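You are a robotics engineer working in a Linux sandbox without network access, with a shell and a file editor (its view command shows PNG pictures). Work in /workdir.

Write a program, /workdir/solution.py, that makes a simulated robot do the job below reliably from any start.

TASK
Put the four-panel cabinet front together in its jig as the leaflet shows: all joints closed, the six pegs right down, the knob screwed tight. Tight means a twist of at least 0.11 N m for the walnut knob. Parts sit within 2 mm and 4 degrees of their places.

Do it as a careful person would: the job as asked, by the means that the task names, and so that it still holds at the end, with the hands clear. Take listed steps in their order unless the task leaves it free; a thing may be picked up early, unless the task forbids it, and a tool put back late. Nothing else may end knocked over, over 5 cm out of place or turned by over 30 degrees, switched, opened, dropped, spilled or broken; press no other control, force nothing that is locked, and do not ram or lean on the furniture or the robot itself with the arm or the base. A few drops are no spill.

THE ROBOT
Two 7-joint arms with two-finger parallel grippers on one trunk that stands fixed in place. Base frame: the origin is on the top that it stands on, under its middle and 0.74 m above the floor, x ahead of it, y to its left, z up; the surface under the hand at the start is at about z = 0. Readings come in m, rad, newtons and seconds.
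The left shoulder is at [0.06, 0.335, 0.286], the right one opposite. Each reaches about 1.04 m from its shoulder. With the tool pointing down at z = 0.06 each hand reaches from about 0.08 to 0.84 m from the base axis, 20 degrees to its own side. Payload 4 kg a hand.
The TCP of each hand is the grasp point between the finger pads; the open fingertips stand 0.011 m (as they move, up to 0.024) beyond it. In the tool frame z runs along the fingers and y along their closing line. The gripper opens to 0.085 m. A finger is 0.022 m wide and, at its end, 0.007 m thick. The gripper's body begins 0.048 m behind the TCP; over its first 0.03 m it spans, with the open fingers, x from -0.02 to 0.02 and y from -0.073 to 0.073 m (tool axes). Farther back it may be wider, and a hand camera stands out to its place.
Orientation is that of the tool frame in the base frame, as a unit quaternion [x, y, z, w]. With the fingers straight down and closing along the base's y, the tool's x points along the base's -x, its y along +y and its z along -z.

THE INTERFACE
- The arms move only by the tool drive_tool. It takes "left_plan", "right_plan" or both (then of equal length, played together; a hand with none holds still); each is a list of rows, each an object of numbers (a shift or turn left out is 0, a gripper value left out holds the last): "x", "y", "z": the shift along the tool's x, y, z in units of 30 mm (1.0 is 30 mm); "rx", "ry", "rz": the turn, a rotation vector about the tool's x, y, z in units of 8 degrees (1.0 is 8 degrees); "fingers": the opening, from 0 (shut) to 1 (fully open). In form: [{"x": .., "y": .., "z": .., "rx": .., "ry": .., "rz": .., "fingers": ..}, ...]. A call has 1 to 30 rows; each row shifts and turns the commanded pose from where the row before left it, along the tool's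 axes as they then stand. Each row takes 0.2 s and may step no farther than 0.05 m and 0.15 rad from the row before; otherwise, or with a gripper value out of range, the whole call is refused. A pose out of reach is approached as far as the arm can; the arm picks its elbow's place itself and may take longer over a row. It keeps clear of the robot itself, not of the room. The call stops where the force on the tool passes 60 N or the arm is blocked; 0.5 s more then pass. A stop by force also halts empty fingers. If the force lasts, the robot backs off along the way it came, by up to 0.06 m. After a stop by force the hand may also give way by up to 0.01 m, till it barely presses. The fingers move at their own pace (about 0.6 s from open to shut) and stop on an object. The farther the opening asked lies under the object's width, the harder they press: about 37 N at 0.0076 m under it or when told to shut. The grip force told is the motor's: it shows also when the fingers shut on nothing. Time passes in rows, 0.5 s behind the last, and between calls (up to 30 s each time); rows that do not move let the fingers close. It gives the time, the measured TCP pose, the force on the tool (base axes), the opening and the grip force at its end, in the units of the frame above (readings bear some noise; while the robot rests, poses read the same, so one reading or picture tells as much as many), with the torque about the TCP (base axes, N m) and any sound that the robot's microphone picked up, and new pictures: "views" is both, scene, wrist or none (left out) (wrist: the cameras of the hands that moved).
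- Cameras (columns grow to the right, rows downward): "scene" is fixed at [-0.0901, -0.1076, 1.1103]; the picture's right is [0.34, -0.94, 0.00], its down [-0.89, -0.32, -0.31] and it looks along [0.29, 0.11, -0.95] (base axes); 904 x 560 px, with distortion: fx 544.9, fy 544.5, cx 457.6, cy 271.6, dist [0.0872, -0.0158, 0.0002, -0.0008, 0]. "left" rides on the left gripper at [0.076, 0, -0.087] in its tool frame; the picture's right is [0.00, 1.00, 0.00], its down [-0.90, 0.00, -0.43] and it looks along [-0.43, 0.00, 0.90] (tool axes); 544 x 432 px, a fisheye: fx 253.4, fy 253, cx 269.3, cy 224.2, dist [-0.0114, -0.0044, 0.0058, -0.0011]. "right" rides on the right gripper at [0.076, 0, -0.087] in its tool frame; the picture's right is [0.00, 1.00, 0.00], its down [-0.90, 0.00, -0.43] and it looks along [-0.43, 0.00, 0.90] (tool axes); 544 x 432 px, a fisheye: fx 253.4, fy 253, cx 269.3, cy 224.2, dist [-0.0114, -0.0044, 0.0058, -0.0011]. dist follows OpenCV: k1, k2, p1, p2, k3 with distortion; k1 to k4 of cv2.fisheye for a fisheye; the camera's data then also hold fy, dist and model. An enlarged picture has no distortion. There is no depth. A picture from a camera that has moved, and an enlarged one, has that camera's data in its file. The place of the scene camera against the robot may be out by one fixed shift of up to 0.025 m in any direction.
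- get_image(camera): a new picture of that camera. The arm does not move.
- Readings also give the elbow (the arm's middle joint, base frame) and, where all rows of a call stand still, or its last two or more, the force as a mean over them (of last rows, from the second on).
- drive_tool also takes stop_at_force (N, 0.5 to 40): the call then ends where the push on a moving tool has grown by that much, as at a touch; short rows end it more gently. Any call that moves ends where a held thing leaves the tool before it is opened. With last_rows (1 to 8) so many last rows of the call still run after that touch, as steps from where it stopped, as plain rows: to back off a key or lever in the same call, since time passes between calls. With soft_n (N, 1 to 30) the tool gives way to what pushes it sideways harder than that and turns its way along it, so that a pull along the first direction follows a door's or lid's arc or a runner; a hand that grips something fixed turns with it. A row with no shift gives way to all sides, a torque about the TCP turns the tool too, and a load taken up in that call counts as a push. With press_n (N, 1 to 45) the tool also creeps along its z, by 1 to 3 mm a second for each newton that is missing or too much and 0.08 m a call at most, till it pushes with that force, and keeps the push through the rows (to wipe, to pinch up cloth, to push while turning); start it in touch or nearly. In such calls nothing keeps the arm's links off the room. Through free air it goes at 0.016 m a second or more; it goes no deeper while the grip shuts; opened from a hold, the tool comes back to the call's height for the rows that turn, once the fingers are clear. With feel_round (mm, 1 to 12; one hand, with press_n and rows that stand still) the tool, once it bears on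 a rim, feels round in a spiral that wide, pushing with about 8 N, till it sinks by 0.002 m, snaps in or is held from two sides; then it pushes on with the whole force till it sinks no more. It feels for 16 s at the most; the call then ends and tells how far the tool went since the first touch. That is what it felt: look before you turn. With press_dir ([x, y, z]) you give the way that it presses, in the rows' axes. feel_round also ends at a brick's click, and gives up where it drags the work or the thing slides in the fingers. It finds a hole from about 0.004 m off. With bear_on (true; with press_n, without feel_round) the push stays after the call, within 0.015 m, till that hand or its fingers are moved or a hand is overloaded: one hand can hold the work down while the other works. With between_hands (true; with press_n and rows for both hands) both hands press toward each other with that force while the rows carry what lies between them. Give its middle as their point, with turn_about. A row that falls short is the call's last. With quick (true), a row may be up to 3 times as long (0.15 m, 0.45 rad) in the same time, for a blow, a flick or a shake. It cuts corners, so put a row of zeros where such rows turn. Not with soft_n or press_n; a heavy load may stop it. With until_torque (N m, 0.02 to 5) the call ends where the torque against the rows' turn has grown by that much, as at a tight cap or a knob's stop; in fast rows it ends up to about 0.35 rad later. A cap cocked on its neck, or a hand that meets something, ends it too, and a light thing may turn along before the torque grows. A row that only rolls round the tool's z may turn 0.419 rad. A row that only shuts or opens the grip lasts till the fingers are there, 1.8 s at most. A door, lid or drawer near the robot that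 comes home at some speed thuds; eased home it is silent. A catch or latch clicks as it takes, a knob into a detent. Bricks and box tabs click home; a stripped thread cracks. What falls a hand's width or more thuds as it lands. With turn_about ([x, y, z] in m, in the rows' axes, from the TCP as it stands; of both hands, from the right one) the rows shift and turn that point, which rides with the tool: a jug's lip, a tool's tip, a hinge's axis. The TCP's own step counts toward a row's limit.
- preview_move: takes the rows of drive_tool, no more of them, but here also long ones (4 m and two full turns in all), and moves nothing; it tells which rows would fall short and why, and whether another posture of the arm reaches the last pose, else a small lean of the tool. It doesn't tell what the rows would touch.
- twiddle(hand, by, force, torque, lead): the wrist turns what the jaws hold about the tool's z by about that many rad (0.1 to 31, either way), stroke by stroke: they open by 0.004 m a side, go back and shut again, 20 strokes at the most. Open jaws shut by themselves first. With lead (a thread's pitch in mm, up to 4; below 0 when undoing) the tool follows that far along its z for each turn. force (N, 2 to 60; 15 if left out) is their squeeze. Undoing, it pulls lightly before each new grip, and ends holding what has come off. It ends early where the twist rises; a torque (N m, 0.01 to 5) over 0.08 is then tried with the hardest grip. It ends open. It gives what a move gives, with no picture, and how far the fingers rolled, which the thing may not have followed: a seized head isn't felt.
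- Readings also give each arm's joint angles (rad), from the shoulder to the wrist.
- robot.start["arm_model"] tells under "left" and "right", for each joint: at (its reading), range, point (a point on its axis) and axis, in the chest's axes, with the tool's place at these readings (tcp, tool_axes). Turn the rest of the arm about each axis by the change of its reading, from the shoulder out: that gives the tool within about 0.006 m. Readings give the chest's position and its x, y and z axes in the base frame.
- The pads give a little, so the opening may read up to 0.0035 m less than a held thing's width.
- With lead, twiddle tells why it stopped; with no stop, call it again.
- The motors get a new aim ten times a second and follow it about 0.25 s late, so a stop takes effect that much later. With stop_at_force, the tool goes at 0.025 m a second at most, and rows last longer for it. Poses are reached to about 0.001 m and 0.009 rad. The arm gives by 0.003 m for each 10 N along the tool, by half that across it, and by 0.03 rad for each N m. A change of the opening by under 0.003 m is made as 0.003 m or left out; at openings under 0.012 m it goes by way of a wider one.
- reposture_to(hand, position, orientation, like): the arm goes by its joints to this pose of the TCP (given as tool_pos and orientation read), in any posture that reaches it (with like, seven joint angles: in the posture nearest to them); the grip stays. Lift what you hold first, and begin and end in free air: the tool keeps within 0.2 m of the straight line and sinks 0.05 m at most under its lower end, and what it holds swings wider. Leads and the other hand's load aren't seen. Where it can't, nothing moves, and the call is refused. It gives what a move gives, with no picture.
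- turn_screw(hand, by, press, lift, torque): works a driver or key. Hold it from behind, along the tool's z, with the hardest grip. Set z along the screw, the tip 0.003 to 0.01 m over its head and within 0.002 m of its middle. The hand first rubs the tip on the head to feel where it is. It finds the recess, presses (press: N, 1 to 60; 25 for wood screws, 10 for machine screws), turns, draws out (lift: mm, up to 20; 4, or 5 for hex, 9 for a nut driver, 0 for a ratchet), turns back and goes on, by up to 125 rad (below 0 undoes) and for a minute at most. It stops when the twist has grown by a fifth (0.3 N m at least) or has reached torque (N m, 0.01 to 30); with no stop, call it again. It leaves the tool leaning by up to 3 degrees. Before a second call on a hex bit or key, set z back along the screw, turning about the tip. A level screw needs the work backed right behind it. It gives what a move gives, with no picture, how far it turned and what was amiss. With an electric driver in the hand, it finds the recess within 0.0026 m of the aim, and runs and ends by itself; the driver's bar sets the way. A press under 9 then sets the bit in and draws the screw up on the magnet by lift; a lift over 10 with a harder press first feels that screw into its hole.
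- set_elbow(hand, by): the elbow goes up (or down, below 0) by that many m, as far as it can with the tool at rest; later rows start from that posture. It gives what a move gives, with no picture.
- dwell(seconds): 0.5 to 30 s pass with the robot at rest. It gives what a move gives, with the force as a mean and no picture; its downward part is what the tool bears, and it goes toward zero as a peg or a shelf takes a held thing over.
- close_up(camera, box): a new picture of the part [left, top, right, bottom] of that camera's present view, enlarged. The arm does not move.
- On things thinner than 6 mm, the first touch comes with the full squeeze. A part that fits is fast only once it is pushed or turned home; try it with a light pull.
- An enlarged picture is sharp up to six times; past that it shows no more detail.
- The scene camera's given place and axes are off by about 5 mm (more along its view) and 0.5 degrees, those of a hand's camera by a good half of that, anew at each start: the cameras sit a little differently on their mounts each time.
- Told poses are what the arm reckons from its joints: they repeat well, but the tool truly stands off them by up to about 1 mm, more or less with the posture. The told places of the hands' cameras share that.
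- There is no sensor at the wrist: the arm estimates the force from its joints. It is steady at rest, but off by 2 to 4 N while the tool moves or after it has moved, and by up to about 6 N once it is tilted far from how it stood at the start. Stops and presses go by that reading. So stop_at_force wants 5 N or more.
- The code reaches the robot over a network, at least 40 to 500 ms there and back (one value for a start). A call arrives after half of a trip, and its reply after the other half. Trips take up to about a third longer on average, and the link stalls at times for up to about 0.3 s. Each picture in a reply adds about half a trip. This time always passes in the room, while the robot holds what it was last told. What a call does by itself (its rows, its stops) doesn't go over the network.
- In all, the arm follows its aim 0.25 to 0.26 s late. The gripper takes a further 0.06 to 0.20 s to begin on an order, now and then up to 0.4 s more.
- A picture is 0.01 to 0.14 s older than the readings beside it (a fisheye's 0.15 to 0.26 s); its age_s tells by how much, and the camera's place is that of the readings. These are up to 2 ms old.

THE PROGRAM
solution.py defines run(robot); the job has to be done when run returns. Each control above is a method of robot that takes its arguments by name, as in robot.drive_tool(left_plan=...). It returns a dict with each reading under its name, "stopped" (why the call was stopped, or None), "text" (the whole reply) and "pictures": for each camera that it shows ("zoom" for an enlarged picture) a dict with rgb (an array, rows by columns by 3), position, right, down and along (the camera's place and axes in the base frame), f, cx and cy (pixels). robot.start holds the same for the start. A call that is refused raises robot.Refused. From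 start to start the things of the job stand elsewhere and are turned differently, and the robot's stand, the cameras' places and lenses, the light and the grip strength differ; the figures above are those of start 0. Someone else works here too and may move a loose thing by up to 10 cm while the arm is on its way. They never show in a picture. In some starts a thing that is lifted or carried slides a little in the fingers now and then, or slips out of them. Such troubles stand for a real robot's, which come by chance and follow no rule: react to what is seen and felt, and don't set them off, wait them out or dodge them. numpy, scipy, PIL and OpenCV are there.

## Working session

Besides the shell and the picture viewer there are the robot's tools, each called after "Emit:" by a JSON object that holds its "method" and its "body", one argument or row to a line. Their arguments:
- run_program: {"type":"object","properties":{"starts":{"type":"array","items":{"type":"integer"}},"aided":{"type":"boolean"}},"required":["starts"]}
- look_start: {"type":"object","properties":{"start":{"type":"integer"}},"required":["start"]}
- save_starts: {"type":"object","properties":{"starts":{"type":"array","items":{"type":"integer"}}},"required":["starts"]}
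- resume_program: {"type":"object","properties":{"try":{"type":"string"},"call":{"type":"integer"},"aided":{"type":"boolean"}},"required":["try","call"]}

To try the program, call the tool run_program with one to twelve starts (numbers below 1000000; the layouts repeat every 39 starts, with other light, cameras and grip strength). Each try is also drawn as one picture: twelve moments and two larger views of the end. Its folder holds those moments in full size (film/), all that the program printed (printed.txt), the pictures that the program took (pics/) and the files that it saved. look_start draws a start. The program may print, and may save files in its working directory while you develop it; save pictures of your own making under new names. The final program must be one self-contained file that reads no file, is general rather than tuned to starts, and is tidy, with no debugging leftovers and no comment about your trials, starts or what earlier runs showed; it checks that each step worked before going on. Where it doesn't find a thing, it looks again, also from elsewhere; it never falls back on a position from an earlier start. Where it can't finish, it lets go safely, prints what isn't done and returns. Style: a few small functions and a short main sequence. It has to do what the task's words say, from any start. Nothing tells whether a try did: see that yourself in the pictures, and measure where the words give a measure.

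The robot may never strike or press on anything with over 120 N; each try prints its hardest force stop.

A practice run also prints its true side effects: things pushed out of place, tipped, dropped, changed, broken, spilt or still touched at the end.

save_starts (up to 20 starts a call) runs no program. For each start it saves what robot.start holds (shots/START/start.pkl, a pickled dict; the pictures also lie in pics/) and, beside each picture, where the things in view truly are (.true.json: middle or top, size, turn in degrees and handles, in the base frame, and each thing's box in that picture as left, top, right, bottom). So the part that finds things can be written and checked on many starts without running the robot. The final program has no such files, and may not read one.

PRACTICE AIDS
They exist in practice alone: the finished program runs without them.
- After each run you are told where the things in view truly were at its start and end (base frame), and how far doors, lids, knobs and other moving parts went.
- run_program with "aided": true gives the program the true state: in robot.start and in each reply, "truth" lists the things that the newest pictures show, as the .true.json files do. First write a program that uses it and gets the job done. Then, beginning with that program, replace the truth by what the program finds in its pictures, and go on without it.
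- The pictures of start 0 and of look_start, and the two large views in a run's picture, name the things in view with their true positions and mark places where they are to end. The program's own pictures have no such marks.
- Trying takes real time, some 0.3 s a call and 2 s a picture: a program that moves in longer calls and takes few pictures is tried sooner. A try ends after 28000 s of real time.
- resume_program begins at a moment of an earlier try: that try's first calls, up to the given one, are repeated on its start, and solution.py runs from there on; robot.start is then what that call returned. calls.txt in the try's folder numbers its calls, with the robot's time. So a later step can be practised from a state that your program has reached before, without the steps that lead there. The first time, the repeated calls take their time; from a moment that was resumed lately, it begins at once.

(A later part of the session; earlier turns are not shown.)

```bash
cd /workdir; cat src/a_motion.py
```

```text
"""Puts the four-panel cabinet front together in its jig.

Lengths are in millimetres, turns of poses in degrees, joint angles in radians, poses are 4 x 4 matrices.
A part's frame lies on its underside, with x along it and y towards its grooved side.
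The jig's frame lies on the bench amid its four screws, with x towards the fence.
"""
import contextlib
import functools
import itertools
from dataclasses import dataclass, field

import cv2
import numpy as np
from numpy.linalg import inv, norm
from scipy.optimize import least_squares
from scipy.spatial.transform import Rotation


class Trouble(Exception):
    """A step could not be done, or did not come out right."""


class NoWay(Trouble):
    """An arm has no clear way to a pose that it could work in."""


class Lost(Trouble):
    """A part is not where it was thought to be."""

    def __init__(self, part, sign):
        super().__init__(f'the {part.name or part.kind} {sign}')
        self.part = part


# ---------------------------------------------------------------- geometry

def pose(x=0., y=0., z=0., yaw=0., tilt=0.):
    """A frame at x, y, z, turned about the vertical and then tilted about its own y axis."""
    a, b = np.radians([yaw, tilt])
    ca, sa, cb, sb = np.cos(a), np.sin(a), np.cos(b), np.sin(b)
    return np.array([[ca * cb, -sa, ca * sb, x], [sa * cb, ca, sa * sb, y], [-sb, 0, cb, z], [0, 0, 0, 1]])


def rigid(shift, turn):
    """A pose from a shift and a rotation vector."""
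    frame = pose(*shift)
    frame[:3, :3] = cv2.Rodrigues(np.array(turn, float))[0]
    return frame


def between(a, b):
    """The shift and the rotation vector that lead from pose a to pose b, in a's axes."""
    return (b[:3, 3] - a[:3, 3]) @ a[:3, :3], cv2.Rodrigues(a[:3, :3].T @ b[:3, :3])[0].ravel()


def carry(frame, points):
    """Points given in a frame, as seen from outside it."""
    return np.asarray(points, float) @ frame[:3, :3].T + frame[:3, 3]


def yaw_of(frame):
    return np.degrees(np.arctan2(-frame[0, 1], frame[1, 1]))


def wrapped(angle, period=360.):
    return (angle + period / 2) % period - period / 2


def straight(start, *stations, step=40.):
    """Poses, one for each row of a move, along straight lines from start through the stations."""
    poses = []
    for a, b in zip((start,) + stations, stations):
        shift, turn = between(a, b)
        count = int(max(norm(shift) / step, norm(turn) / 0.13)) + 1
        poses += [a @ rigid(shift * i / count, turn * i / count) for i in range(1, count + 1)]
    return poses


def box(frame, x, y, z):
    """A box as (middle frame, half sizes), from its spans in a frame."""
    spans = np.array([x, y, z], float)
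    return frame @ pose(*spans.mean(1)), np.ptp(spans, axis=1) / 2


def box_gaps(balls, boxes):
    """The gap between each ball (x, y, z, radius) and the box nearest to it."""
    frames, halves = (np.array(column) for column in zip(*boxes))
    local = np.abs((balls[None, :, :3] - frames[:, None, :3, 3]) @ frames[:, :3, :3])
    return norm(np.maximum(local - halves[:, None], 0), axis=2).min(0) - balls[:, 3]


def ball_gap(a, b):
    """The least gap between two sets of balls."""
    a, b = a[..., :, None, :], b[..., None, :, :]
    return (norm(a[..., :3] - b[..., :3], axis=-1) - a[..., 3] - b[..., 3]).min()


# ---------------------------------------------------------------- one arm

def finger_reach(opening):
    """How far the fingertips stand beyond the TCP; the fingers swing on links of 57 mm."""
    return np.sqrt(57 ** 2 - ((opening - 13) / 2) ** 2) - 33


def hand_balls(opening):
    """Balls that cover fingers, gripper, cameras and wrist, in the tool frame."""
    tip, y = finger_reach(opening), opening / 2
    finger = [(x * (11 - r), y + r, tip - back, r) for x in (-1, 0, 1) for back, r in ((4, 4), (12, 5.5), (20, 6))]
    finger += [(0, y + 7, tip - 36, 12), (0, y + 10, tip - 52, 17), (0, 30 + y / 2, -63, 23)]
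    palm = [(0, 0, -72, 28), (78, 0, -105, 28), (52, -25, -168, 32), (52, 25, -168, 32)]
    wrist = [(0, 0, -back, 43) for back in (110, 160, 210, 260)]
    return np.array(finger + [(x, -y, z, r) for x, y, z, r in finger] + palm + wrist, float)


def row_between(a, b):
    """The row of drive_tool that leads from pose a to pose b."""
    shift, turn = between(a, b)
    return dict(zip(('x', 'y', 'z', 'rx', 'ry', 'rz'), np.r_[shift / 30, np.degrees(turn) / 8].tolist()))


class Arm:
    """One arm's kinematics, its commanded pose and its latest readings."""

    MARGINS = np.array([.15, .15, .15, .115, .15, .13, .15])
    LINK_BALLS = [(1, 0, 60), (1, 80, 52), (2, 170, 48), (2, 260, 48), (2, 340, 50), (3, 420, 60),
                  (3, 500, 48), (4, 580, 44), (4, 660, 44), (5, 735, 52)]

    def __init__(self, robot, name):
        self.robot, self.name, self.side = robot, name, 1 if name == 'left' else -1
        model = robot.start['arm_model'][name]
        chest = pose(*np.multiply(robot.start['chest position'], 1000))
        chest[:3, :3] = np.transpose(robot.start['chest axes'])
        tool = pose(*np.multiply(model['tcp'], 1000))
        tool[:3, :3] = Rotation.from_matrix(np.transpose(model['tool_axes'])).as_matrix()
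        self.set_axes(model['axis'] @ chest[:3, :3].T, carry(chest, np.multiply(model['point'], 1000)))
        upright = self.frames(-np.array(model['at']))
        self.set_axes(*self.moved_axes(upright))
        self.tool_upright = upright[-1] @ chest @ tool
        self.limits = np.array(model['range']) + self.MARGINS[:, None] * [1, -1]
        self.shoulder = np.r_[self.points[0, :2], self.points[1, 2]]
        self.column = np.array([(*self.shoulder[:2], z, 48) for z in np.arange(0, 260, 30)])
        self.read(robot.start)
        self.aim, self.load, self.mount = self.measured, [], MOUNT
        self.jig, self.tint, self.mishaps, self.trail = None, 0., [], []

    def set_axes(self, axes, points):
        self.axes, self.points = axes / norm(axes, axis=1, keepdims=True), points
        self.twists = np.zeros((7, 4, 4))
        self.twists[:, :3, :3] = np.cross(np.eye(3), self.axes[:, None])
        self.twists[:, :3, 3] = np.cross(points, self.axes)

    def moved_axes(self, frames):
        turns = frames[:, :3, :3]
        return (turns @ self.axes[..., None])[..., 0], (turns @ self.points[..., None])[..., 0] + frames[:, :3, 3]

    def frames(self, joints):
        """How far each link has moved from where it is when the arm stands upright."""
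        q = joints[:, None, None]
        steps = np.eye(4) + np.sin(q) * self.twists + (1 - np.cos(q)) * (self.twists @ self.twists)
        return np.array(list(itertools.accumulate(steps, np.matmul)))

    def tool(self, joints):
        return self.frames(joints)[-1] @ self.tool_upright

    def balls(self, joints, opening=85., load=()):
        """Balls round the links, then round the hand and a load."""
        frames = self.frames(joints)
        links = [(*carry(frames[i], self.shoulder + [0, 0, up]), r) for i, up, r in self.LINK_BALLS]
        hand = np.vstack([hand_balls(opening), *load])
        return np.vstack([links, np.c_[carry(frames[-1] @ self.tool_upright, hand[:, :3]), hand[:, 3]]])

    def solve(self, joints, target):
        """The posture that the least joint motion leads to at the target, or None."""
        for _ in range(8):
            frames = self.frames(joints)
            tool = frames[-1] @ self.tool_upright
            shift, turn = between(tool, target)
            if norm(shift) < .5 and norm(turn) < .003:
                inside = np.all((self.limits[:, 0] < joints) & (joints < self.limits[:, 1]))
                return joints if inside else None
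            axes, points = self.moved_axes(frames)
            jacobian = np.c_[np.cross(axes, tool[:3, 3] - points) / 1000, axes]
            error = np.r_[tool[:3, :3] @ shift / 1000, tool[:3, :3] @ turn]
            joints = joints + jacobian @ np.linalg.solve(jacobian.T @ jacobian + 1e-5 * np.eye(6), error)
        return None

    def follow(self, joints, poses):
        """The postures that drive_tool goes through along the poses, or None if it cannot."""
        path = [joints]
        for target in poses:
            path.append(self.solve(path[-1], target))
            if path[-1] is None or np.abs(path[-1] - path[-2]).max() > .45:
                return None
        return path

    def postures(self, target):
        """Postures that reach the target, the one with the highest elbow first."""
        upper, fore, hand = np.diff([*self.points[[1, 3, 5], 2], self.tool_upright[2, 3]])
        line = carry(target, [0, 0, -hand]) - self.shoulder
        bend = (line @ line - upper ** 2 - fore ** 2) / (2 * upper * fore)
        if not np.cos(self.limits[3, 1]) < bend < .97:
            return
        bend, sense = np.arccos(bend), np.sign(self.axes[:, 2])
        for swivel in (0, .5, -.5, 1., -1.):
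            x, y, z = carry(pose(z=upper, yaw=np.degrees(swivel), tilt=np.degrees(bend)), (0, 0, fore))
            out = np.sqrt(max(line[:2] @ line[:2] - y * y, 1))
            joints = np.array([np.arctan2(line[1], line[0]) - np.arctan2(y, out),
                               np.arctan2(out, line[2]) - np.arctan2(x, z), swivel, bend, 0, 0, 0])
            joints[[0, 2]] *= sense[[0, 2]]
            rest = self.frames(joints)[3, :3, :3].T @ target[:3, :3] @ self.tool_upright[:3, :3].T
            roll = wrapped(np.arctan2(rest[1, 2], rest[0, 2]), np.pi)
            rest = pose(yaw=-np.degrees(roll))[:3, :3] @ rest
            pitch, spin = np.arctan2(rest[0, 2], rest[2, 2]), np.arctan2(rest[1, 0], rest[1, 1])
            joints[4:] = roll * sense[4], pitch, spin * sense[6]
            joints = self.solve(joints, target)
            if joints is not None:
                yield joints

    def read(self, reply):
        self.reply = reply
        self.joints = np.array(reply[self.name + '_joint angles'])
        self.opening = 1000 * reply[self.name + '_width']
        self.force = np.array(reply[self.name + '_force'])
        self.measured = pose(*np.multiply(reply[self.name + '_tool_pos'], 1000))
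        self.measured[:3, :3] = Rotation.from_quat(reply[self.name + '_orientation']).as_matrix()

    def order(self, control, **arguments):
        """Gives the robot an order and takes in its readings. True if nothing stopped the arm."""
        try:
            self.read(getattr(self.robot, control)(**arguments))
        except self.robot.Refused as refusal:
            self.read(self.robot.dwell(seconds=.5))
            self.aim = self.measured
            raise Trouble(f'the {self.name} arm refused an order: {refusal}')
        if self.reply['stopped']:
            self.aim = self.measured
        return not self.reply['stopped']

    def drive(self, poses, *openings, **options):
        """Plays the poses as rows, the first of them with the openings. True if nothing stopped the arm."""
        rows = [row_between(a, b) for a, b in zip([self.aim] + poses, poses)]
        for row, opening in zip(rows, openings):
            row['fingers'] = float(np.clip(opening / 85, 0, 1))
        for first in range(0, len(rows), 30):
            if not self.order('drive_tool', **{self.name + '_plan': rows[first:first + 30]}, **options):
                return False
        # Rows are steps, so errors of the aim add up; where the hand ends in free air, its reading corrects them.
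        shift, turn = between(poses[-1], self.measured)
        share = 0 if options else 1 if norm(shift) > 1.5 or norm(turn) > .012 else .4
        self.aim = poses[-1] @ rigid(share * shift, share * turn)
        return True

    def set_fingers(self, opening):
        self.order('drive_tool', **{self.name + '_plan': [{'fingers': float(opening / 85)}]})

    def feel(self, *stations, force=12, step=5.):
        """Goes slowly through the stations; False if something pushed back harder than the force before the end."""
        return self.drive(straight(self.aim, *stations, step=step), stop_at_force=force)

    def reposture(self, joints, splits=2):
        """Goes by the joints into a posture, in halves if the robot finds no way at one go."""
        target = self.tool(joints)
        try:
            arrived = self.order('reposture_to', hand=self.name, like=joints.tolist(),
                                 position=(target[:3, 3] / 1000).tolist(),
                                 orientation=Rotation.from_matrix(target[:3, :3]).as_quat().tolist())
        except Trouble:
            if not splits:
                raise
            return self.reposture((self.joints + joints) / 2, splits - 1) and self.reposture(joints, splits - 1)
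        self.aim = self.measured
        return arrived
```

```bash
cd /workdir; pgrep -af t65 | cut -c1-120; tail -n3 tmp/o1.txt; tail -n3 tmp/o2.txt; cat src/b_world.py
```

```text
025_start345 1762 459.866503659
025_start347 1986 505.431746633
025_start349 2211 562.844684695
026_start411 2136 516.209037422
026_start412 2136 516.232980146
026_start421 2343 573.255261081


# ---------------------------------------------------------------- the things and the room

BOARD, PEG_FOOT = 12., 14.
SHAPES = {
    'stile': [((-138, 138), (-16, 16), (0, 20))],
    'rail': [((-53, 53), (-16, 16), (0, 20)), ((-73, 73), (-9, 9), (6, 14))],
    'muntin': [((-40.8, 40.8), (-11, 11), (0, 20)), ((-46.5, 46.5), (-5, 5), (6, 14))],
    'panel': [((-46.3, 46.3), (-26.25, 26.25), (6.3, 14)), ((-30.5, 30.5), (-11, 11), (0, 19))],
    'knob': [((-14, 14), (-14, 14), (0, 29.5))],
    'fallen knob': [((0, 14), (-14, 14), (0, 28)), ((-15, 0), (-8.5, 8.5), (0, 22))],
    'peg': [((-4, 4), (-4, 4), (0, 42))],
    'fallen peg': [((-21, 21), (-4, 4), (0, 6))],
    'rack': [((-104.5, 104.5), (-20, 20), (0, 24))],
    'jig': [((-86.5, 147), (-157.5, 157.5), (0, BOARD)), ((126, 147), (-157.5, 157.5), (0, 29)),
            ((101, 126), (138.5, 157.5), (0, 22)), ((101, 126), (-157.5, -138.5), (0, 22)),
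            ((6, 47.5), (130.4, 162), (0, 22)), ((6, 47.5), (-162, -130.4), (0, 22))],
}
SHAPES.update({'fallen ' + kind: [(x, np.subtract(z, 10), np.add(y, SHAPES[kind][0][1][1])) for x, y, z in SHAPES[kind]]
               for kind in ('stile', 'rail', 'muntin')})
HOLES = {'stile': [(-114, 5, 20), (0, 5, 20), (114, 5, 20)], 'rail': [(-64, 0, 14), (64, 0, 14)]}
ROUND, PEGS = ('knob', 'peg'), ('peg', 'fallen peg')
TILTS = (0, 12, -12, 25, -25, 40, -40, 52, -52)
STUD = (-57, -3, 20)
MEETINGS = {90: (250, 0, 115), 180: (250, 0, 145)}
SCREWS = np.array([(x, y, 12.7) for x in (-76.4, 76.4) for y in (-146.8, 146.8)])
DOWN = pose(tilt=180)
OVERHEAD = [box(pose(), (-2000, 2000), (-2000, 2000), (0, 56))]


@dataclass(eq=False)
class Part:
    kind: str
    frame: np.ndarray = None
    name: str = ''
    seat: object = None  # the seat in whose lane it was set down
    fitted: bool = False
    doubts: int = 0  # how often it was missed since it was last in the fingers

    def boxes(self):
        stud = [box(self.frame @ pose(*STUD), (-3, 3), (-3, 3), (0, 8))] if self.name == 'knob stile' else []
        return [box(self.frame, *spans) for spans in SHAPES[self.kind]] + stud

    def extent(self):
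        """Half its length, half its width and its height."""
        return np.max(SHAPES[self.kind], (0, 2))

    def corners(self):
        spans = zip(np.min(SHAPES[self.kind], (0, 2)), self.extent())
        return carry(self.frame, list(itertools.product(*spans)))


@dataclass
class Bench:
    """All that is known of the workplace."""
    robot: object
    arms: list
    jig: Part = None
    leaflet: np.ndarray = None
    parts: list = field(default_factory=list)

    def other(self, arm):
        return self.arms[arm is self.arms[0]]

    def named(self, name):
        return next(part for part in self.parts if name in (part.name, part.kind))

    def loose(self, *names):
        return [part for part in self.parts if not part.fitted and (part.name in names or part.kind in names)]

    def room(self):
        """Boxes for the bench top, the trunk, the walls and the leaflet's stand."""
        jig, far = self.jig.frame, 2000
        return [box(pose(), (-far, far), (-far, far), (-far, -1)), box(pose(), (-110, 46), (-46, 46), (0, 135)),
                box(pose(tilt=-15), (-200, 30), (-60, 60), (150, 1000)), box(jig, (-far, far), (-far, -598), (0, far)),
                box(jig, (425, far), (-far, far), (0, far)), box(self.leaflet, (-8, 335), (-214, 214), (-300, 0))]

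    def things(self, but=None, without=()):
        """Boxes for the jig and the parts, but for one part and without those of some kinds."""
        parts = [part for part in [self.jig] + self.parts if part is not but and part.kind not in without]
        return [b for part in parts if part.frame is not None for b in part.boxes()]


# ---------------------------------------------------------------- moving through free air

def rest_pose(bench, arm):
    """High up at the arm's own side, out of the other arm's way."""
    y = 560 if arm.side > 0 else min(bench.jig.frame[1, 3] - 420, -320)
    return pose(380, y, 400, 180 + np.degrees(np.arctan2(y - arm.shoulder[1], 320)), 25) @ DOWN


def parked(bench, arm):
    return norm(between(arm.aim, rest_pose(bench, arm))[0]) < 30


def making_way(bench, arm):
    """Balls round an arm as it stands while the other one works, larger ones if its posture there is still open."""
    if parked(bench, arm):
        return arm.balls(arm.joints)
    return arm.balls(next(arm.postures(rest_pose(bench, arm)))) + [0, 0, 0, 40]


def clearances(bench, arm, path, opening, boxes, neighbour, load=()):
    """The room to spare along a path: to the boxes, the other arm, the arm itself and the arms' columns."""
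    balls = np.array([arm.balls(joints, opening, load) for joints in path])
    flat, hand = balls.reshape(-1, 4), balls[:, len(arm.LINK_BALLS):]
    guarded = hand + [0, 0, 0, 18] * (hand[..., 3:] > 10)
    return np.array([np.min(box_gaps(flat, bench.room() + boxes) - flat[:, 3] / 4), ball_gap(flat, neighbour) - 20,
                     ball_gap(hand, balls[:, :4]) - 8, ball_gap(flat, bench.other(arm).column) - 8,
                     ball_gap(guarded, np.vstack([arm.column for arm in bench.arms])) - 8])


def joint_line(a, b):
    return list(np.linspace(a, b, int(np.abs(b - a).max() / .04) + 2))


def thinned(start, poses):
    """As few of the poses as rows of allowed length need."""
    kept = [start]
    for this, ahead in zip(poses, poses[1:]):
        shift, turn = between(kept[-1], ahead)
        if norm(shift) > 48 or norm(turn) > .145:
            kept.append(this)
    return kept[1:] + poses[-1:]


def ways(arm, start, goal):
    """Ways between two postures as (postures to go through, slack): the most direct first, the way it came last."""
    yield [start, goal], 0
    yield [start, *(next(arm.postures(pose(z=90) @ arm.tool(q)), q) for q in (start, goal)), goal], 0
    for swing in np.random.default_rng(0).normal(size=(60, 7)) * np.linspace(.15, .6, 60)[:, None]:
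        yield [start, np.clip((start + goal) / 2 + swing - [0, .2, 0, .1, 0, 0, 0], *arm.limits.T), goal], 0
    for count in range(0, len(arm.trail), 4):
        yield [start, *arm.trail[:count + 4], goal], 4


def workable(bench, arm, joints, work, opening, boxes, neighbour):
    """Whether the arm, from this posture, can go straight through the poses of the work."""
    path = arm.follow(joints, straight(arm.tool(joints), *work, step=15))
    return (path is not None and clearances(bench, arm, path[:1], 85, OVERHEAD, neighbour).min() > 0
            and clearances(bench, arm, path, opening, boxes, neighbour).min() > 0)


def reachable(bench, arm, target, work=(), opening=85., boxes=OVERHEAD):
    neighbour = making_way(bench, bench.other(arm))
    return any(workable(bench, arm, joints, work, opening, boxes, neighbour) for joints in arm.postures(target))


def move(bench, arm, target, work=(), opening=85., boxes=OVERHEAD):
    """Takes the hand to the target, into a posture from which the work can follow with that opening among the boxes."""
    other = bench.other(arm)
    neighbour, laden = (other.balls(other.joints, other.opening, load) for load in ((), other.load))
    width = arm.opening if arm.load else 85
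    at_start = clearances(bench, arm, [arm.joints], width, OVERHEAD, laden, arm.load)
    least = np.clip(at_start - 2, [-4, -15, -8, -8, -15], 0)

    def clear(path, slack):
        return np.all(clearances(bench, arm, path, width, OVERHEAD, laden, arm.load) > least - slack)

    def ready(joints):
        return workable(bench, arm, joints, work, opening, boxes, neighbour)

    if np.abs(arm.aim - target).max() < 4 and norm(between(arm.aim, target)[1]) < .03 and ready(arm.joints):
        return
    for goal in filter(ready, arm.postures(target)):
        for way, slack in ways(arm, arm.joints, goal):
            line = [joints for a, b in zip(way, way[1:]) for joints in joint_line(a, b)[1:]]
            if not clear(line[::-2], slack):
                continue
            poses = thinned(arm.aim, [arm.tool(joints) for joints in line] + [target])
            path, fingers = arm.follow(arm.joints, poses), [] if arm.load else [85]
            if path and abs(path[-1][2] - goal[2]) < 1 and clear(path[1:], slack) and ready(path[-1]):
                arrived, way = arm.drive(poses, *fingers), path
            else:
                arrived = all(arm.reposture(joints) for joints in way[1:]) and arm.drive([target], *fingers)
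            arm.trail = (way[-2::-1] + arm.trail)[:48]
            if not arrived:
                raise Trouble(f'the {arm.name} arm was stopped on its way: {arm.reply["stopped"]}')
            return
    raise NoWay(f'the {arm.name} arm has no clear way')


def park(bench, arm):
    if not parked(bench, arm):
        move(bench, arm, rest_pose(bench, arm))


def travel(bench, arm, target, *demands):
    """Like move, with the other arm making way first."""
    park(bench, bench.other(arm))
    move(bench, arm, target, *demands)


def awkwardness(bench, arm, tool):
    """How ill a pose suits an arm: far off, with a twisted wrist, after a change of arms, or failed before."""
    out = tool[:2, 3] - arm.shoulder[:2]
    twist = wrapped(yaw_of(tool) - 180 - np.degrees(np.arctan2(out[1], out[0])))
    failures = sum(np.all(np.abs(tool - failed) < [.1, .1, .1, 10]) for failed in arm.mishaps)
    return max(norm(out) - 450, 0) / 120 + (twist / 130) ** 2 + .7 * parked(bench, arm) + 100 * failures
```

```bash
cd /workdir; cat src/c_view.py src/d_find.py
```

```text
# ---------------------------------------------------------------- pictures

MOUNT = pose(76.2, 0, -87, tilt=-25.47) @ pose(yaw=90)


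def grid(frame, x, y, z, step):
    """Points of a flat patch in a frame; rows run along its x and columns along its y."""
    xs, ys = (np.arange(low, high + step / 2, step) for low, high in (x, y))
    return carry(frame, np.stack(np.broadcast_arrays(xs[:, None], ys, float(z)), axis=-1))


def square(frame, reach, step, z=0.):
    """A grid that reaches equally far to all sides."""
    return grid(frame, (-reach, reach), (-reach, reach), z, step)


def around(points, margin):
    """The corners of a level square round each of the points."""
    return np.reshape(points, (-1, 1, 3)) + square(pose(), margin, 2 * margin).reshape(-1, 3)


def project(lens, points):
    """The pixels of points given in the camera's frame."""
    off_axis = np.maximum(norm(points[..., :2], axis=-1, keepdims=True), 1e-9)
    angle = np.arctan2(off_axis, points[..., 2:])
    if lens.get('model') == 'fisheye':
        radius = angle * np.polyval([*lens['dist'][::-1], 1], angle ** 2)
    else:
        radius = np.tan(np.minimum(angle, 1.5))
    return points[..., :2] / off_axis * radius * [lens['f'], lens.get('fy', lens['f'])] + [lens['cx'], lens['cy']]


def crossed(eye, points, boxes):
    """Which of the sight lines from the eye to the points pass through one of the boxes."""
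    hit = np.zeros(points.shape[:-1], bool)
    for frame, half in boxes:
        start = carry(inv(frame), eye)
        rays = carry(inv(frame), points) - start + 1e-9
        near, far = (-half * np.sign(rays) - start) / rays, (half * np.sign(rays) - start) / rays
        hit |= np.maximum(near.max(-1), 0) < np.minimum(far.min(-1), 1)
    return hit


def in_sight(tool, points, opening, blockers):
    """Which points the camera of a hand at this pose sees, past its own fingers and the blocking balls."""
    rays = carry(inv(tool), points) - MOUNT[:3, 3]
    ranges = norm(rays, axis=-1, keepdims=True)
    _, down, along = np.moveaxis(rays / ranges @ MOUNT[:3, :3], -1, 0)
    seen = (along > .48) & (down > -.73)
    tip = finger_reach(opening) + 3
    for x, last, inner in (14, tip, 3), (-12, tip, 3), (20, -10, 22), (20, -31, 50):
        share = (x - MOUNT[0, 3]) / np.minimum(rays[..., 0], -1e-6)
        y, z = np.abs(rays[..., 1] * share) - opening / 2, MOUNT[2, 3] + rays[..., 2] * share
        seen &= ~((share < 1) & (z < last) & (y > -inner) & (y < 26 - z / 2))
    middles = carry(inv(tool), blockers[:, :3]) - MOUNT[:3, 3]
    along = rays / ranges @ middles.T
    near = np.sum(middles ** 2, axis=1) - along ** 2 < (blockers[:, 3] + 4) ** 2
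    return seen & ~np.any(near & (along > 0) & (along < ranges), axis=-1)


class View:
    """A hand camera's picture with the pose that it was taken from."""

    def __init__(self, bench, arm, picture):
        other = bench.other(arm)
        balls = np.vstack([arm.column, arm.balls(arm.joints)[:6], other.column, other.balls(other.joints)])
        self.arm, self.picture, self.opening, self.blockers = arm, picture, arm.opening, balls[balls[:, 3] > 10]
        self.tool, self.camera = arm.measured, arm.measured @ arm.mount

    def pixels(self, points):
        return project(self.picture, carry(inv(self.camera), points))

    def rgb(self, points):
        """Red, green and blue at a two-dimensional array of points."""
        image, pixels = self.picture['rgb'].astype(np.float32), self.pixels(points).astype(np.float32)
        return np.moveaxis(cv2.remap(image, pixels, None, cv2.INTER_LINEAR) if points.size else points, -1, 0)

    def colours(self, points):
        """Brightness, warmth and greenness, on a logarithmic scale so that shade leaves the last two alone."""
        red, green, blue = np.log(self.rgb(points) + 6)
        return np.array([(red + green + blue) / 3, red - blue, green - (red + blue) / 2])

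    def sees(self, points):
        pixels = self.pixels(points)
        inside = np.all((pixels > 1) & (pixels < np.array(self.picture['rgb'].shape[1::-1]) - 2), axis=-1)
        return inside & in_sight(self.tool, points, self.opening, self.blockers)


def look(bench, arm, points=None, margin=16.):
    """A new picture: enlarged to the points and a margin round them, or without either the whole view."""
    if points is None or margin is None:
        return View(bench, arm, bench.robot.get_image(camera=arm.name)['pictures'][arm.name])
    lens = bench.robot.start['pictures'][arm.name]
    pixels = project(lens, carry(inv(arm.measured @ arm.mount), around(points, margin))).reshape(-1, 2)
    size = np.array(lens['rgb'].shape[1::-1])
    low = np.clip(pixels.min(0), 0, size - 40).astype(int)
    high = np.clip(pixels.max(0), low + 40, size).astype(int)
    reply = bench.robot.close_up(camera=arm.name, box=[*low.tolist(), *high.tolist()])
    return View(bench, arm, reply['pictures']['zoom'])


def camera_at(eye, yaw, tilt=0.):
    """The tool pose that puts the hand's camera at the place eye."""
    return pose(*eye, yaw, tilt) @ DOWN @ pose(*-MOUNT[:3, 3])


def look_at(bench, points, eyes, margin=16.):
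    """A picture of the points from the first of the places eyes that a camera can get to and see them from, or None."""
    blockers = np.vstack([arm.column for arm in bench.arms])
    for eye in eyes:
        open_view = ~crossed(np.array(eye), points + [0, 0, 25], bench.room()[1:])
        choices = [(arm, camera_at(eye, yaw)) for arm in bench.arms for yaw in range(0, 360, 30)]
        for arm, tool in sorted(choices, key=lambda choice: awkwardness(bench, *choice)):
            if np.mean(open_view & in_sight(tool, points, 85, blockers)) > .8 and reachable(bench, arm, tool):
                with contextlib.suppress(NoWay):
                    travel(bench, arm, tool)
                    return look(bench, arm, points, margin)
    return None


# ---------------------------------------------------------------- finding things on the bench

MAP_X, MAP_Y, MAP_STEP = (-30, 750), (-840, 750), 3.
MATERIAL = {'jig': 'dark', 'rack': 'dark', 'stile': 'pine', 'rail': 'pine', 'muntin': 'pine',
            'panel': 'walnut', 'knob': 'walnut'}
DRAWINGS = [(46, -129, 30, 42), (50, 22, 26, 40), (42, 135, 30, 34), *((130, y, 20, 34) for y in (148, 46, -54, -153))]


def soft(value, width):
    return np.clip(value / width, -1, 1)


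def material_maps(bench, views, height=17.):
    """For each material a map of the bench: 1 where it lies, -1 where it does not, 0 where nothing was seen."""
    points, total, weights = grid(pose(), MAP_X, MAP_Y, height, MAP_STEP), 0, 1e-30
    for view in views:
        eye, seen = view.camera[:3, 3], view.sees(points)
        if bench.jig:
            seen &= ~crossed(eye, points, bench.room()[1:]) & (carry(inv(bench.jig.frame), points)[..., 1] < 595)
        colours, ranges, glare = view.colours(points), norm(points - eye, axis=-1), view.rgb(points).max(0) > 243
        usable = colours[:, seen & ~glare]
        top = np.median(usable[:, usable[0] > np.percentile(usable[0], 70) - .4], axis=1)
        weight = seen * np.where(glare, .03, 1) * (eye[2] / ranges) ** 6 / ranges ** 2
        total, weights, view.arm.tint = total + weight * (colours - top[:, None, None]), weights + weight, top[1]
    bright, warm, green = (cv2.GaussianBlur(layer, (0, 0), .6) for layer in total / weights)
    wood = soft(warm - .11 + np.clip(bright + .05, 0, .2) / 5, .04)  # bright light bleaches it
    walnut = soft(-green - .015 - (bright + .1) / 30, .015)
    maps = {'pine': np.minimum(wood, -walnut), 'walnut': np.minimum(wood, walnut),
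            'dark': soft(2 * np.maximum(warm - .1, 0) - np.minimum(warm, 0) - bright - 1, .2)}
    return {name: (layer * (weights > 1e-20)).astype(np.float32) for name, layer in maps.items()}


def footprint(kind, points, margin=0.):
    """Which points, given in a part's frame, lie in its outline from above."""
    x, y = points[..., 0], points[..., 1]
    if kind == 'knob':
        return np.hypot(x, y) < 14 + margin
    return np.any([(x > a - margin) & (x < b + margin) & (y > c - margin) & (y < d + margin)
                   for (a, b), (c, d), _ in SHAPES[kind]], axis=0)


def covered(part, margin=0.):
    return footprint(part.kind, grid(inv(part.frame), MAP_X, MAP_Y, 0, MAP_STEP), margin)


def best_match(layer, kind):
    """The place on a map that looks most like the outline of this kind of thing, and how much (1 at best)."""
    reach = MAP_STEP * ((np.hypot(*np.abs(SHAPES[kind]).max((0, 2))[:2]) + 12) // MAP_STEP)
    best = -1, None
    yaws = {'knob': [0], 'jig': range(-12, 13, 2), 'stile': range(0, 180, 2), 'rack': range(0, 180, 2)}
    for yaw in yaws.get(kind, range(0, 180, 4)):
        points = square(pose(yaw=-yaw), reach, MAP_STEP)
        inner, outer = footprint(kind, points), footprint(kind, points, 11) & ~footprint(kind, points, 2)
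        kernel = (inner / inner.sum() - outer / outer.sum()) / 2
        _, score, _, (column, row) = cv2.minMaxLoc(cv2.filter2D(layer, -1, kernel, borderType=cv2.BORDER_CONSTANT))
        if score > best[0]:
            best = score, pose(MAP_X[0] + row * MAP_STEP, MAP_Y[0] + column * MAP_STEP, 0, yaw)
    return best


def find_jig(bench, views):
    """Finds the jig roughly in the hands' first pictures, or else from farther back."""
    for arm in bench.arms + [None]:
        score, frame = best_match(material_maps(bench, views)['dark'], 'jig')
        if score > .5:
            return Part('jig', frame)
        if arm:
            arm.drive(straight(arm.aim, pose(-60, 0, 50) @ arm.aim))
            views.append(look(bench, arm))
    raise Trouble('the jig is not to be seen')


def find_leaflet(bench, views):
    """The plane of the leaflet that leans behind the jig, found by the warm colours of its drawings."""
    marks = grid(pose(), (0, 170), (-280, 280), 0, 7).reshape(-1, 3)
    drawn = np.any([np.all(np.abs(marks[:, :2] - (x, y)) < halves, axis=1) for x, y, *halves in DRAWINGS], axis=0)
    best = np.array([226., 0, 0])
    for steps in ([0], range(-200, 201, 10), [0]), (range(-24, 25, 8), (-8, 0, 8), range(-9, 10, 3)):
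        guesses = best + list(itertools.product(*steps))
        frames = [bench.jig.frame @ pose(x, y, 7, yaw, -60) for x, y, yaw in guesses]
        points, scores = np.array([carry(frame, marks) for frame in frames]), 0
        for view in views:
            warm = view.colours(points)[1]
            scores = scores + np.clip(warm - np.median(warm) - .06, 0, .15) * view.sees(points) @ (drawn - .5)
        best = guesses[np.argmax(scores)]
    return frames[np.argmax(scores)]


def ground(bench, part, place):
    """The height of what the part would lie on at this place: the bench, the jig or another part."""
    return max([0] + [frame[2, 3] + half[2] for frame, half in bench.things(part, PEGS)
                      if np.all(np.abs(carry(inv(frame), place))[:2] < half[:2] + 5)])


def find_parts(bench, views, wanted, least=.55):
    """Seeks the wanted parts, then others that are plainly gone from their places. False if a wanted one is missing."""
    maps = material_maps(bench, views)
    others = [part for part in bench.parts if part.kind in MATERIAL and part not in wanted]
    sought = wanted + [part for part in others
                       if not part.fitted and maps[MATERIAL[part.kind]][covered(part)].mean() < -.2]
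    maps['dark'][covered(bench.jig, 5)] = -1
    for part in [part for part in others if part not in sought] + sought:
        if part in sought:
            score, frame = best_match(maps[MATERIAL[part.kind]], part.kind)
            if score > (least if part in wanted else .75):
                part.frame, part.name = pose(z=ground(bench, part, frame[:3, 3])) @ frame, ''
            elif part in wanted:
                return False
        for material in MATERIAL[part.kind], 'dark':
            maps[material][covered(part, 5)] = -.5 if part.fitted else -1
    return True


def looks(bench, arm, stations, points=None):
    """Pictures with the hand's camera at or over each of the stations (x, y, z, yaw) that it can get to."""
    for x, y, z, yaw in stations:
        tool = next((t for t in (camera_at((x, y, z + up), yaw) for up in (0, 60)) if reachable(bench, arm, t)), None)
        if tool is not None:
            travel(bench, arm, tool)
            yield look(bench, arm, points)


def survey(bench, arm, shift=0.):
    """Pictures of the arm's half of the bench."""
    y = bench.jig.frame[1, 3]
    stations = [(x + shift, y + arm.side * (out - shift), 370, 180) for x, out in ((600, 360), (350, 360), (290, 60))]
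    return list(looks(bench, arm, stations))


def screw_sightings(view, jig, reach=20):
    """The jig's screws that a picture shows, each as (number, its line of sight in the camera's frame)."""
    radii = norm(square(pose(), 6, .25), axis=-1)
    ring = cv2.GaussianBlur(((radii > 1.6) & (radii < 3.6)).astype(np.float32), (0, 0), 2)
    for number, screw in enumerate(SCREWS):
        points = square(jig @ pose(*screw), reach + 6, .25)
        scores = cv2.matchTemplate(view.rgb(points).mean(0), ring, cv2.TM_CCOEFF_NORMED)
        _, score, _, (column, row) = cv2.minMaxLoc(scores)
        patch = points[row:row + 49:24, column:column + 49:24]
        if score > .6 and view.sees(patch).all():
            yield number, carry(inv(view.camera), patch[1, 1])


def calibrate(bench, arm):
    """Finds how the hand's camera truly sits, and where the jig is, from the jig's screws seen from several sides."""
    jig, sightings = bench.jig.frame, []
    stations = [(10, -20, 290, 270), (30, -30, 220, 225), (90, -130, 300, 180), (0, 0, 200, 180),
                (90, 130, 300, 180), (30, 30, 220, 135), (10, 20, 290, 90)]
    stations = [(*carry(jig, (x, y * arm.side, z)), yaw * arm.side) for x, y, z, yaw in stations]
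    for view in looks(bench, arm, stations, carry(jig, SCREWS * [1.1, 1.05, 1])):
        sightings += [(view.tool, *sighting) for sighting in screw_sightings(view, jig)]
    if len(sightings) < 12:
        raise Trouble("the jig's screws are not to be seen")

    def misses(guess):
        mount, screws = arm.mount @ rigid(guess[:3], guess[3:6] / 100), carry(jig @ pose(*guess[6:]), SCREWS)
        seen = [(carry(inv(tool @ mount), screws[number]), line) for tool, number, line in sightings]
        off_line = [(point - line * point[2] / line[2])[:2] for point, line in seen]
        return np.r_[np.ravel(off_line), guess[:3] / 5, guess[3:6] * 2, guess[8] * 3]

    found = least_squares(misses, np.zeros(10), loss='soft_l1', f_scale=.3).x
    arm.mount = arm.mount @ rigid(found[:3], found[3:6] / 100)
    arm.jig = bench.jig.frame = jig @ pose(*found[6:])
```

```bash
cd /workdir; cat src/e_measure.py
```

```text
# ---------------------------------------------------------------- measuring a part from close by

def circle(x, y, z, radius, sense):
    """Edge points round a circle, as rows of (x, y, z, normal x, normal y)."""
    angles = np.linspace(0, 2 * np.pi, 24, endpoint=False)
    return [(x + radius * c, y + radius * s, z, sense * c, sense * s) for c, s in zip(np.cos(angles), np.sin(angles))]


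def rim(x, y, z):
    """Edge points round a peg hole, with a last column that marks it as dark."""
    return np.array([(*edge, 1) for edge in circle(x, y, z, 4.5, -1)])


def outline(kind):
    """Edge points round a part's top faces, their normals pointing off the wood."""
    if kind in ROUND:
        return np.array(circle(0, 0, 25, 13.9, 1) if kind == 'knob' else circle(0, 0, 40, 4, 1))
    edges = []
    for (_, length), (_, width), (_, top) in SHAPES[kind]:
        for sign in (-1, 1):
            edges += [(x, sign * width, top, 0, sign) for x in np.linspace(2 - length, length - 2, 36)]
            edges += [(sign * length, y, top, sign, 0) for y in np.linspace(1.5 - width, width - 1.5, 14)]
    return np.array(edges)


def visible_edges(bench, view, part):
    """The edge points that stand free in the picture, with a last column: 1 if something dark lies behind them."""
    eye, edges = view.camera[:3, 3], outline(part.kind)
    beside = carry(part.frame, edges[:, :3] + np.c_[1.5 * edges[:, 3:], np.zeros(len(edges))])
    behind = eye + (beside - eye) * eye[2] / (eye[2] - beside[:, 2:])
    board, *blocks = bench.jig.boxes()
    parts = part.boxes() + bench.things(part, ('jig', 'rack', *PEGS))
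    if part.kind in ROUND:
        free = np.sum((carry(inv(part.frame), eye) - edges[:, :3])[:, :2] * edges[:, 3:], axis=1) < 5
    else:
        free = ~crossed(eye, behind, parts + blocks)
    dark = crossed(eye, behind, [board]) & (part.kind not in ROUND)
    edges = np.c_[edges, dark][free]
    if part.name or part.kind == 'rail':
        holes = np.reshape([rim(*hole) for hole in HOLES.get(part.kind, [])], (-1, 6))
        edges = np.vstack([edges, holes[~crossed(eye, carry(part.frame, holes[:, :3] + [0, 0, .5]), parts)]])
    points = carry(part.frame, edges[:, :3])
    glare = view.rgb(around(points, 2)).min((0, 2)) > 228
    return edges[view.sees(around(points, 3)).all(1) & ~crossed(eye, points, bench.room()[1:]) & ~glare]


def contrasts(view, frames, edges, gap, warmth=0.):
    """For each frame and edge point, how much more like wood the picture is just inside the edge than just outside."""
    steps = np.c_[gap * edges[:, 3:5], np.zeros(len(edges))]
    sides = []
    for points in (edges[:, :3] - steps, edges[:, :3] + steps):
        red, _, blue = view.rgb(points @ frames[:, :3, :3].transpose(0, 2, 1) + frames[:, None, :3, 3])
        sides.append(np.where(edges[:, 5], red / 3, np.clip(red - blue * np.exp(view.arm.tint + warmth), -5, 35)))
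    return sides[0] - sides[1]


def measure(bench, view, part, reach=12.):
    """Moves the part's frame to where the picture shows its edges. False, and no change, if they are not there."""
    before, warmth = part.frame, .3 * (part.kind in PEGS)
    for step, count in ((reach / 6, 6), (.7, 3), (.2, 4)):
        edges = visible_edges(bench, view, part)
        if len(edges) < 8:
            part.frame = before
            return False
        middle = edges[:, :2].mean(0)
        turns = np.arange(-3, 4) * np.degrees(step / np.ptp(edges[:, 0]) * 2) if np.ptp(edges[:, 0]) > 30 else [0]
        moves = np.array(list(itertools.product(*[np.arange(-count, count + 1) * step] * 2, turns)))
        frames = part.frame @ np.array([pose(*middle + (x, y), 0, yaw) for x, y, yaw in moves]) @ pose(*-middle)
        scores = contrasts(view, frames, edges, max(step, .5), warmth).mean(1) - norm(moves, axis=1) / step * .01
        part.frame = frames[np.argmax(scores)]
    clear = contrasts(view, part.frame[None], edges, 1.2, warmth)[0] > 6
    groups = np.abs(edges[:, 3]) > .7, np.abs(edges[:, 4]) > .7
    hollow = part.kind == 'peg' and view.colours(square(part.frame, 2, 1, 41))[1].mean() < view.arm.tint + .4
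    if clear.mean() > .55 and all(clear[group].mean() > .55 for group in groups if group.sum() > 5) and not hollow:
        return True
    part.frame = before
    return False


def find_hole(view, place, reach=4.):
    """Where the picture shows a peg hole near the place, and how clearly (about 1 if it is there)."""
    offsets = square(pose(), reach, .15).reshape(-1, 3)
    scores = contrasts(view, np.array([pose(*place + offset) for offset in offsets]), rim(0, 0, 0), .6).mean(1)
    return place + offsets[np.argmax(scores)], scores.max() / 45


def find_stud(view, place):
    """Where the picture shows the brass stud's foot near the place, and how clearly (about 1 if it is there)."""
    points = square(pose(*place), 8, .25, 4)
    warm = cv2.GaussianBlur(view.colours(points)[1], (0, 0), 2)
    warm -= np.median(warm)
    return points[warm >= warm.max() / 2].mean(0) - [0, 0, 4], warm.max()


def look_down_on(bench, part, margin=16.):
    """A picture of the part from above, or None."""
    eyes = [(x, y, z) for z in (260, 340) for y in (0, 80, -80) for x in (0, 60, -60)]
    return look_at(bench, part.corners(), carry(part.frame, eyes), margin)


def shows_groove(view, face):
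    """Whether a dark band runs along a face 20 mm wide, given as a frame on its edge."""
    bright = np.median(view.colours(grid(face, (-38, 38), (0, 20), 0, .5))[0], axis=0)
    print('BAND', bright[32:38].mean() - bright[19:27].mean())  # dev
    return bright[32:38].mean() - bright[19:27].mean() > .2


def stile_marks(bench, stile):
    """Turns the stile's frame so that y points to its holes' side, and tells how much its top shows of a brass stud."""
    view = look_down_on(bench, stile)
    if view is None or not measure(bench, view, stile):
        raise Lost(stile, 'is not where it was seen')
    sides = [stile.frame, stile.frame @ pose(yaw=180)]
    stile.frame = min(sides, key=lambda frame: sum(view.colours(square(frame @ pose(*hole), 2, .5))[0].mean()
                                                   for hole in HOLES['stile']))
    return find_stud(view, carry(stile.frame, STUD))[1]


def is_grooved(bench, rail, side):
    """Whether a dark band runs along that side face of a rail, or None if no camera can see it."""
    eyes = [(x, side * y, z) for y, z in ((170, 190), (210, 260), (130, 220)) for x in (0, 90, -90, 170, -170)]
    view = look_at(bench, rail.corners(), carry(rail.frame, eyes))
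    if view is None or not measure(bench, view, rail):
        return None
    return shows_groove(view, rail.frame @ rigid((0, 16 * side, 0), (np.pi / 2, 0, 0)))


def orange_patch(bench, peg, reach):
    """The largest orange patch round the peg's frame, other pegs and the stud aside, and where it is seen from."""
    view, points = look_down_on(bench, peg, reach), square(peg.frame, reach, 1., 4)
    if view is None:
        return [], None
    known = [part.frame @ pose(*STUD) if part.name == 'knob stile' else part.frame
             for part in bench.parts if part is not peg and (part.kind == 'peg' or part.name == 'knob stile')]
    eye, hiding = view.camera[:3, 3], bench.room()[1:] + [box(frame, (-8, 8), (-8, 8), (0, 46)) for frame in known]
    orange = cv2.GaussianBlur(view.colours(points)[1], (0, 0), 1.2) > view.arm.tint + .48
    _, labels = cv2.connectedComponents((orange & view.sees(points) & ~crossed(eye, points, hiding)).astype(np.uint8))
    return points[labels == 1 + np.argmax(np.bincount(labels.ravel(), minlength=2)[1:])], eye


def find_stray_peg(bench, peg):
    """Goes over the bench, from the peg's last place outwards, and looks whether what is orange lies or stands."""
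    last, tiles = peg.frame[:3, 3], grid(bench.jig.frame, (-130, 130), (-520, 520), 0, 260).reshape(-1, 3)
    for place in [last, *sorted(tiles, key=lambda tile: norm(tile - last))]:
        for reach, area in (150, 10), (45, 28):
            peg.kind, peg.frame = 'peg', pose(*place[:2], ground(bench, peg, place))
            patch, eye = orange_patch(bench, peg, reach)
            print('PATCH', reach, len(patch))  # dev
            if len(patch) < area:
                break
            place = patch.mean(0)
        else:
            middle, (length, width), yaw = cv2.minAreaRect(patch[:, :2].astype(np.float32))
            print('RECT', middle, length, width, yaw)  # dev
            if max(length, width) > 33:
                peg.kind = 'fallen peg'
            else:
                middle += (eye[:2] - middle) * 17 / (eye[2] - place[2])
            peg.frame, peg.doubts = pose(*middle, ground(bench, peg, place), yaw + 90 * (width > length)), 2
            return
    raise Trouble('a peg is not to be found')


def find_pegs(bench):
    """Looks which of the rack's sockets hold a peg, and seeks the loose pegs that are not there."""
    rack = bench.named('rack')
    view = look_down_on(bench, rack, None)
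    if view:
        find_parts(bench, [view], [rack])
        view = look(bench, view.arm, carry(rack.frame, [(-100, 0, 50), (100, 0, 50)]))
    sockets = [Part('peg', rack.frame @ pose(x, 0, 8)) for x in np.arange(-87.5, 88, 35)]
    standing = [peg.frame for peg in sockets if view is None or measure(bench, view, peg)]
    for peg in sorted(bench.loose(*PEGS), key=lambda peg: norm(peg.frame[:3, 3] - rack.frame[:3, 3])):
        peg.name = ''
        if standing and peg.doubts != 2:
            peg.kind, peg.frame = 'peg', standing.pop()
        else:
            find_stray_peg(bench, peg)


def identify(bench):
    """Tells the stiles apart, and the rails, and which of their sides are grooved, in as few looks as it takes."""
    stiles = [part for part in bench.parts if part.kind == 'stile' and not part.name]
    for stile, _ in sorted(((stile, stile_marks(bench, stile)) for stile in stiles), key=lambda pair: pair[1]):
        stile.name = 'knob stile' if any(part.name == 'plain stile' for part in bench.parts) else 'plain stile'
    rails = [part for part in bench.parts if part.kind == 'rail']
    sides = {'middle rail': [(1, -1)], 'end rail': [(1,)], '': [(1, -1), (1,), (-1,)]}
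    cases = [case for case in itertools.product(*(sides[rail.name] for rail in rails)) if sum(map(len, case)) == 4]
    unseen = []
    for (number, rail), side in itertools.product(enumerate(rails), (1, -1)):
        if len({side in case[number] for case in cases}) > 1:
            grooved = is_grooved(bench, rail, side)
            cases = [case for case in cases if grooved in (None, side in case[number])]
            unseen += [rail] * (grooved is None)
    if len(cases) > 1:
        raise Lost(unseen[0], 'does not show its grooves')
    for rail, grooved in zip(rails, cases[0]):
        rail.name = 'end rail' if len(grooved) == 1 else 'middle rail'
        rail.frame = rail.frame @ pose(yaw=180 * (grooved[0] < 0))
```

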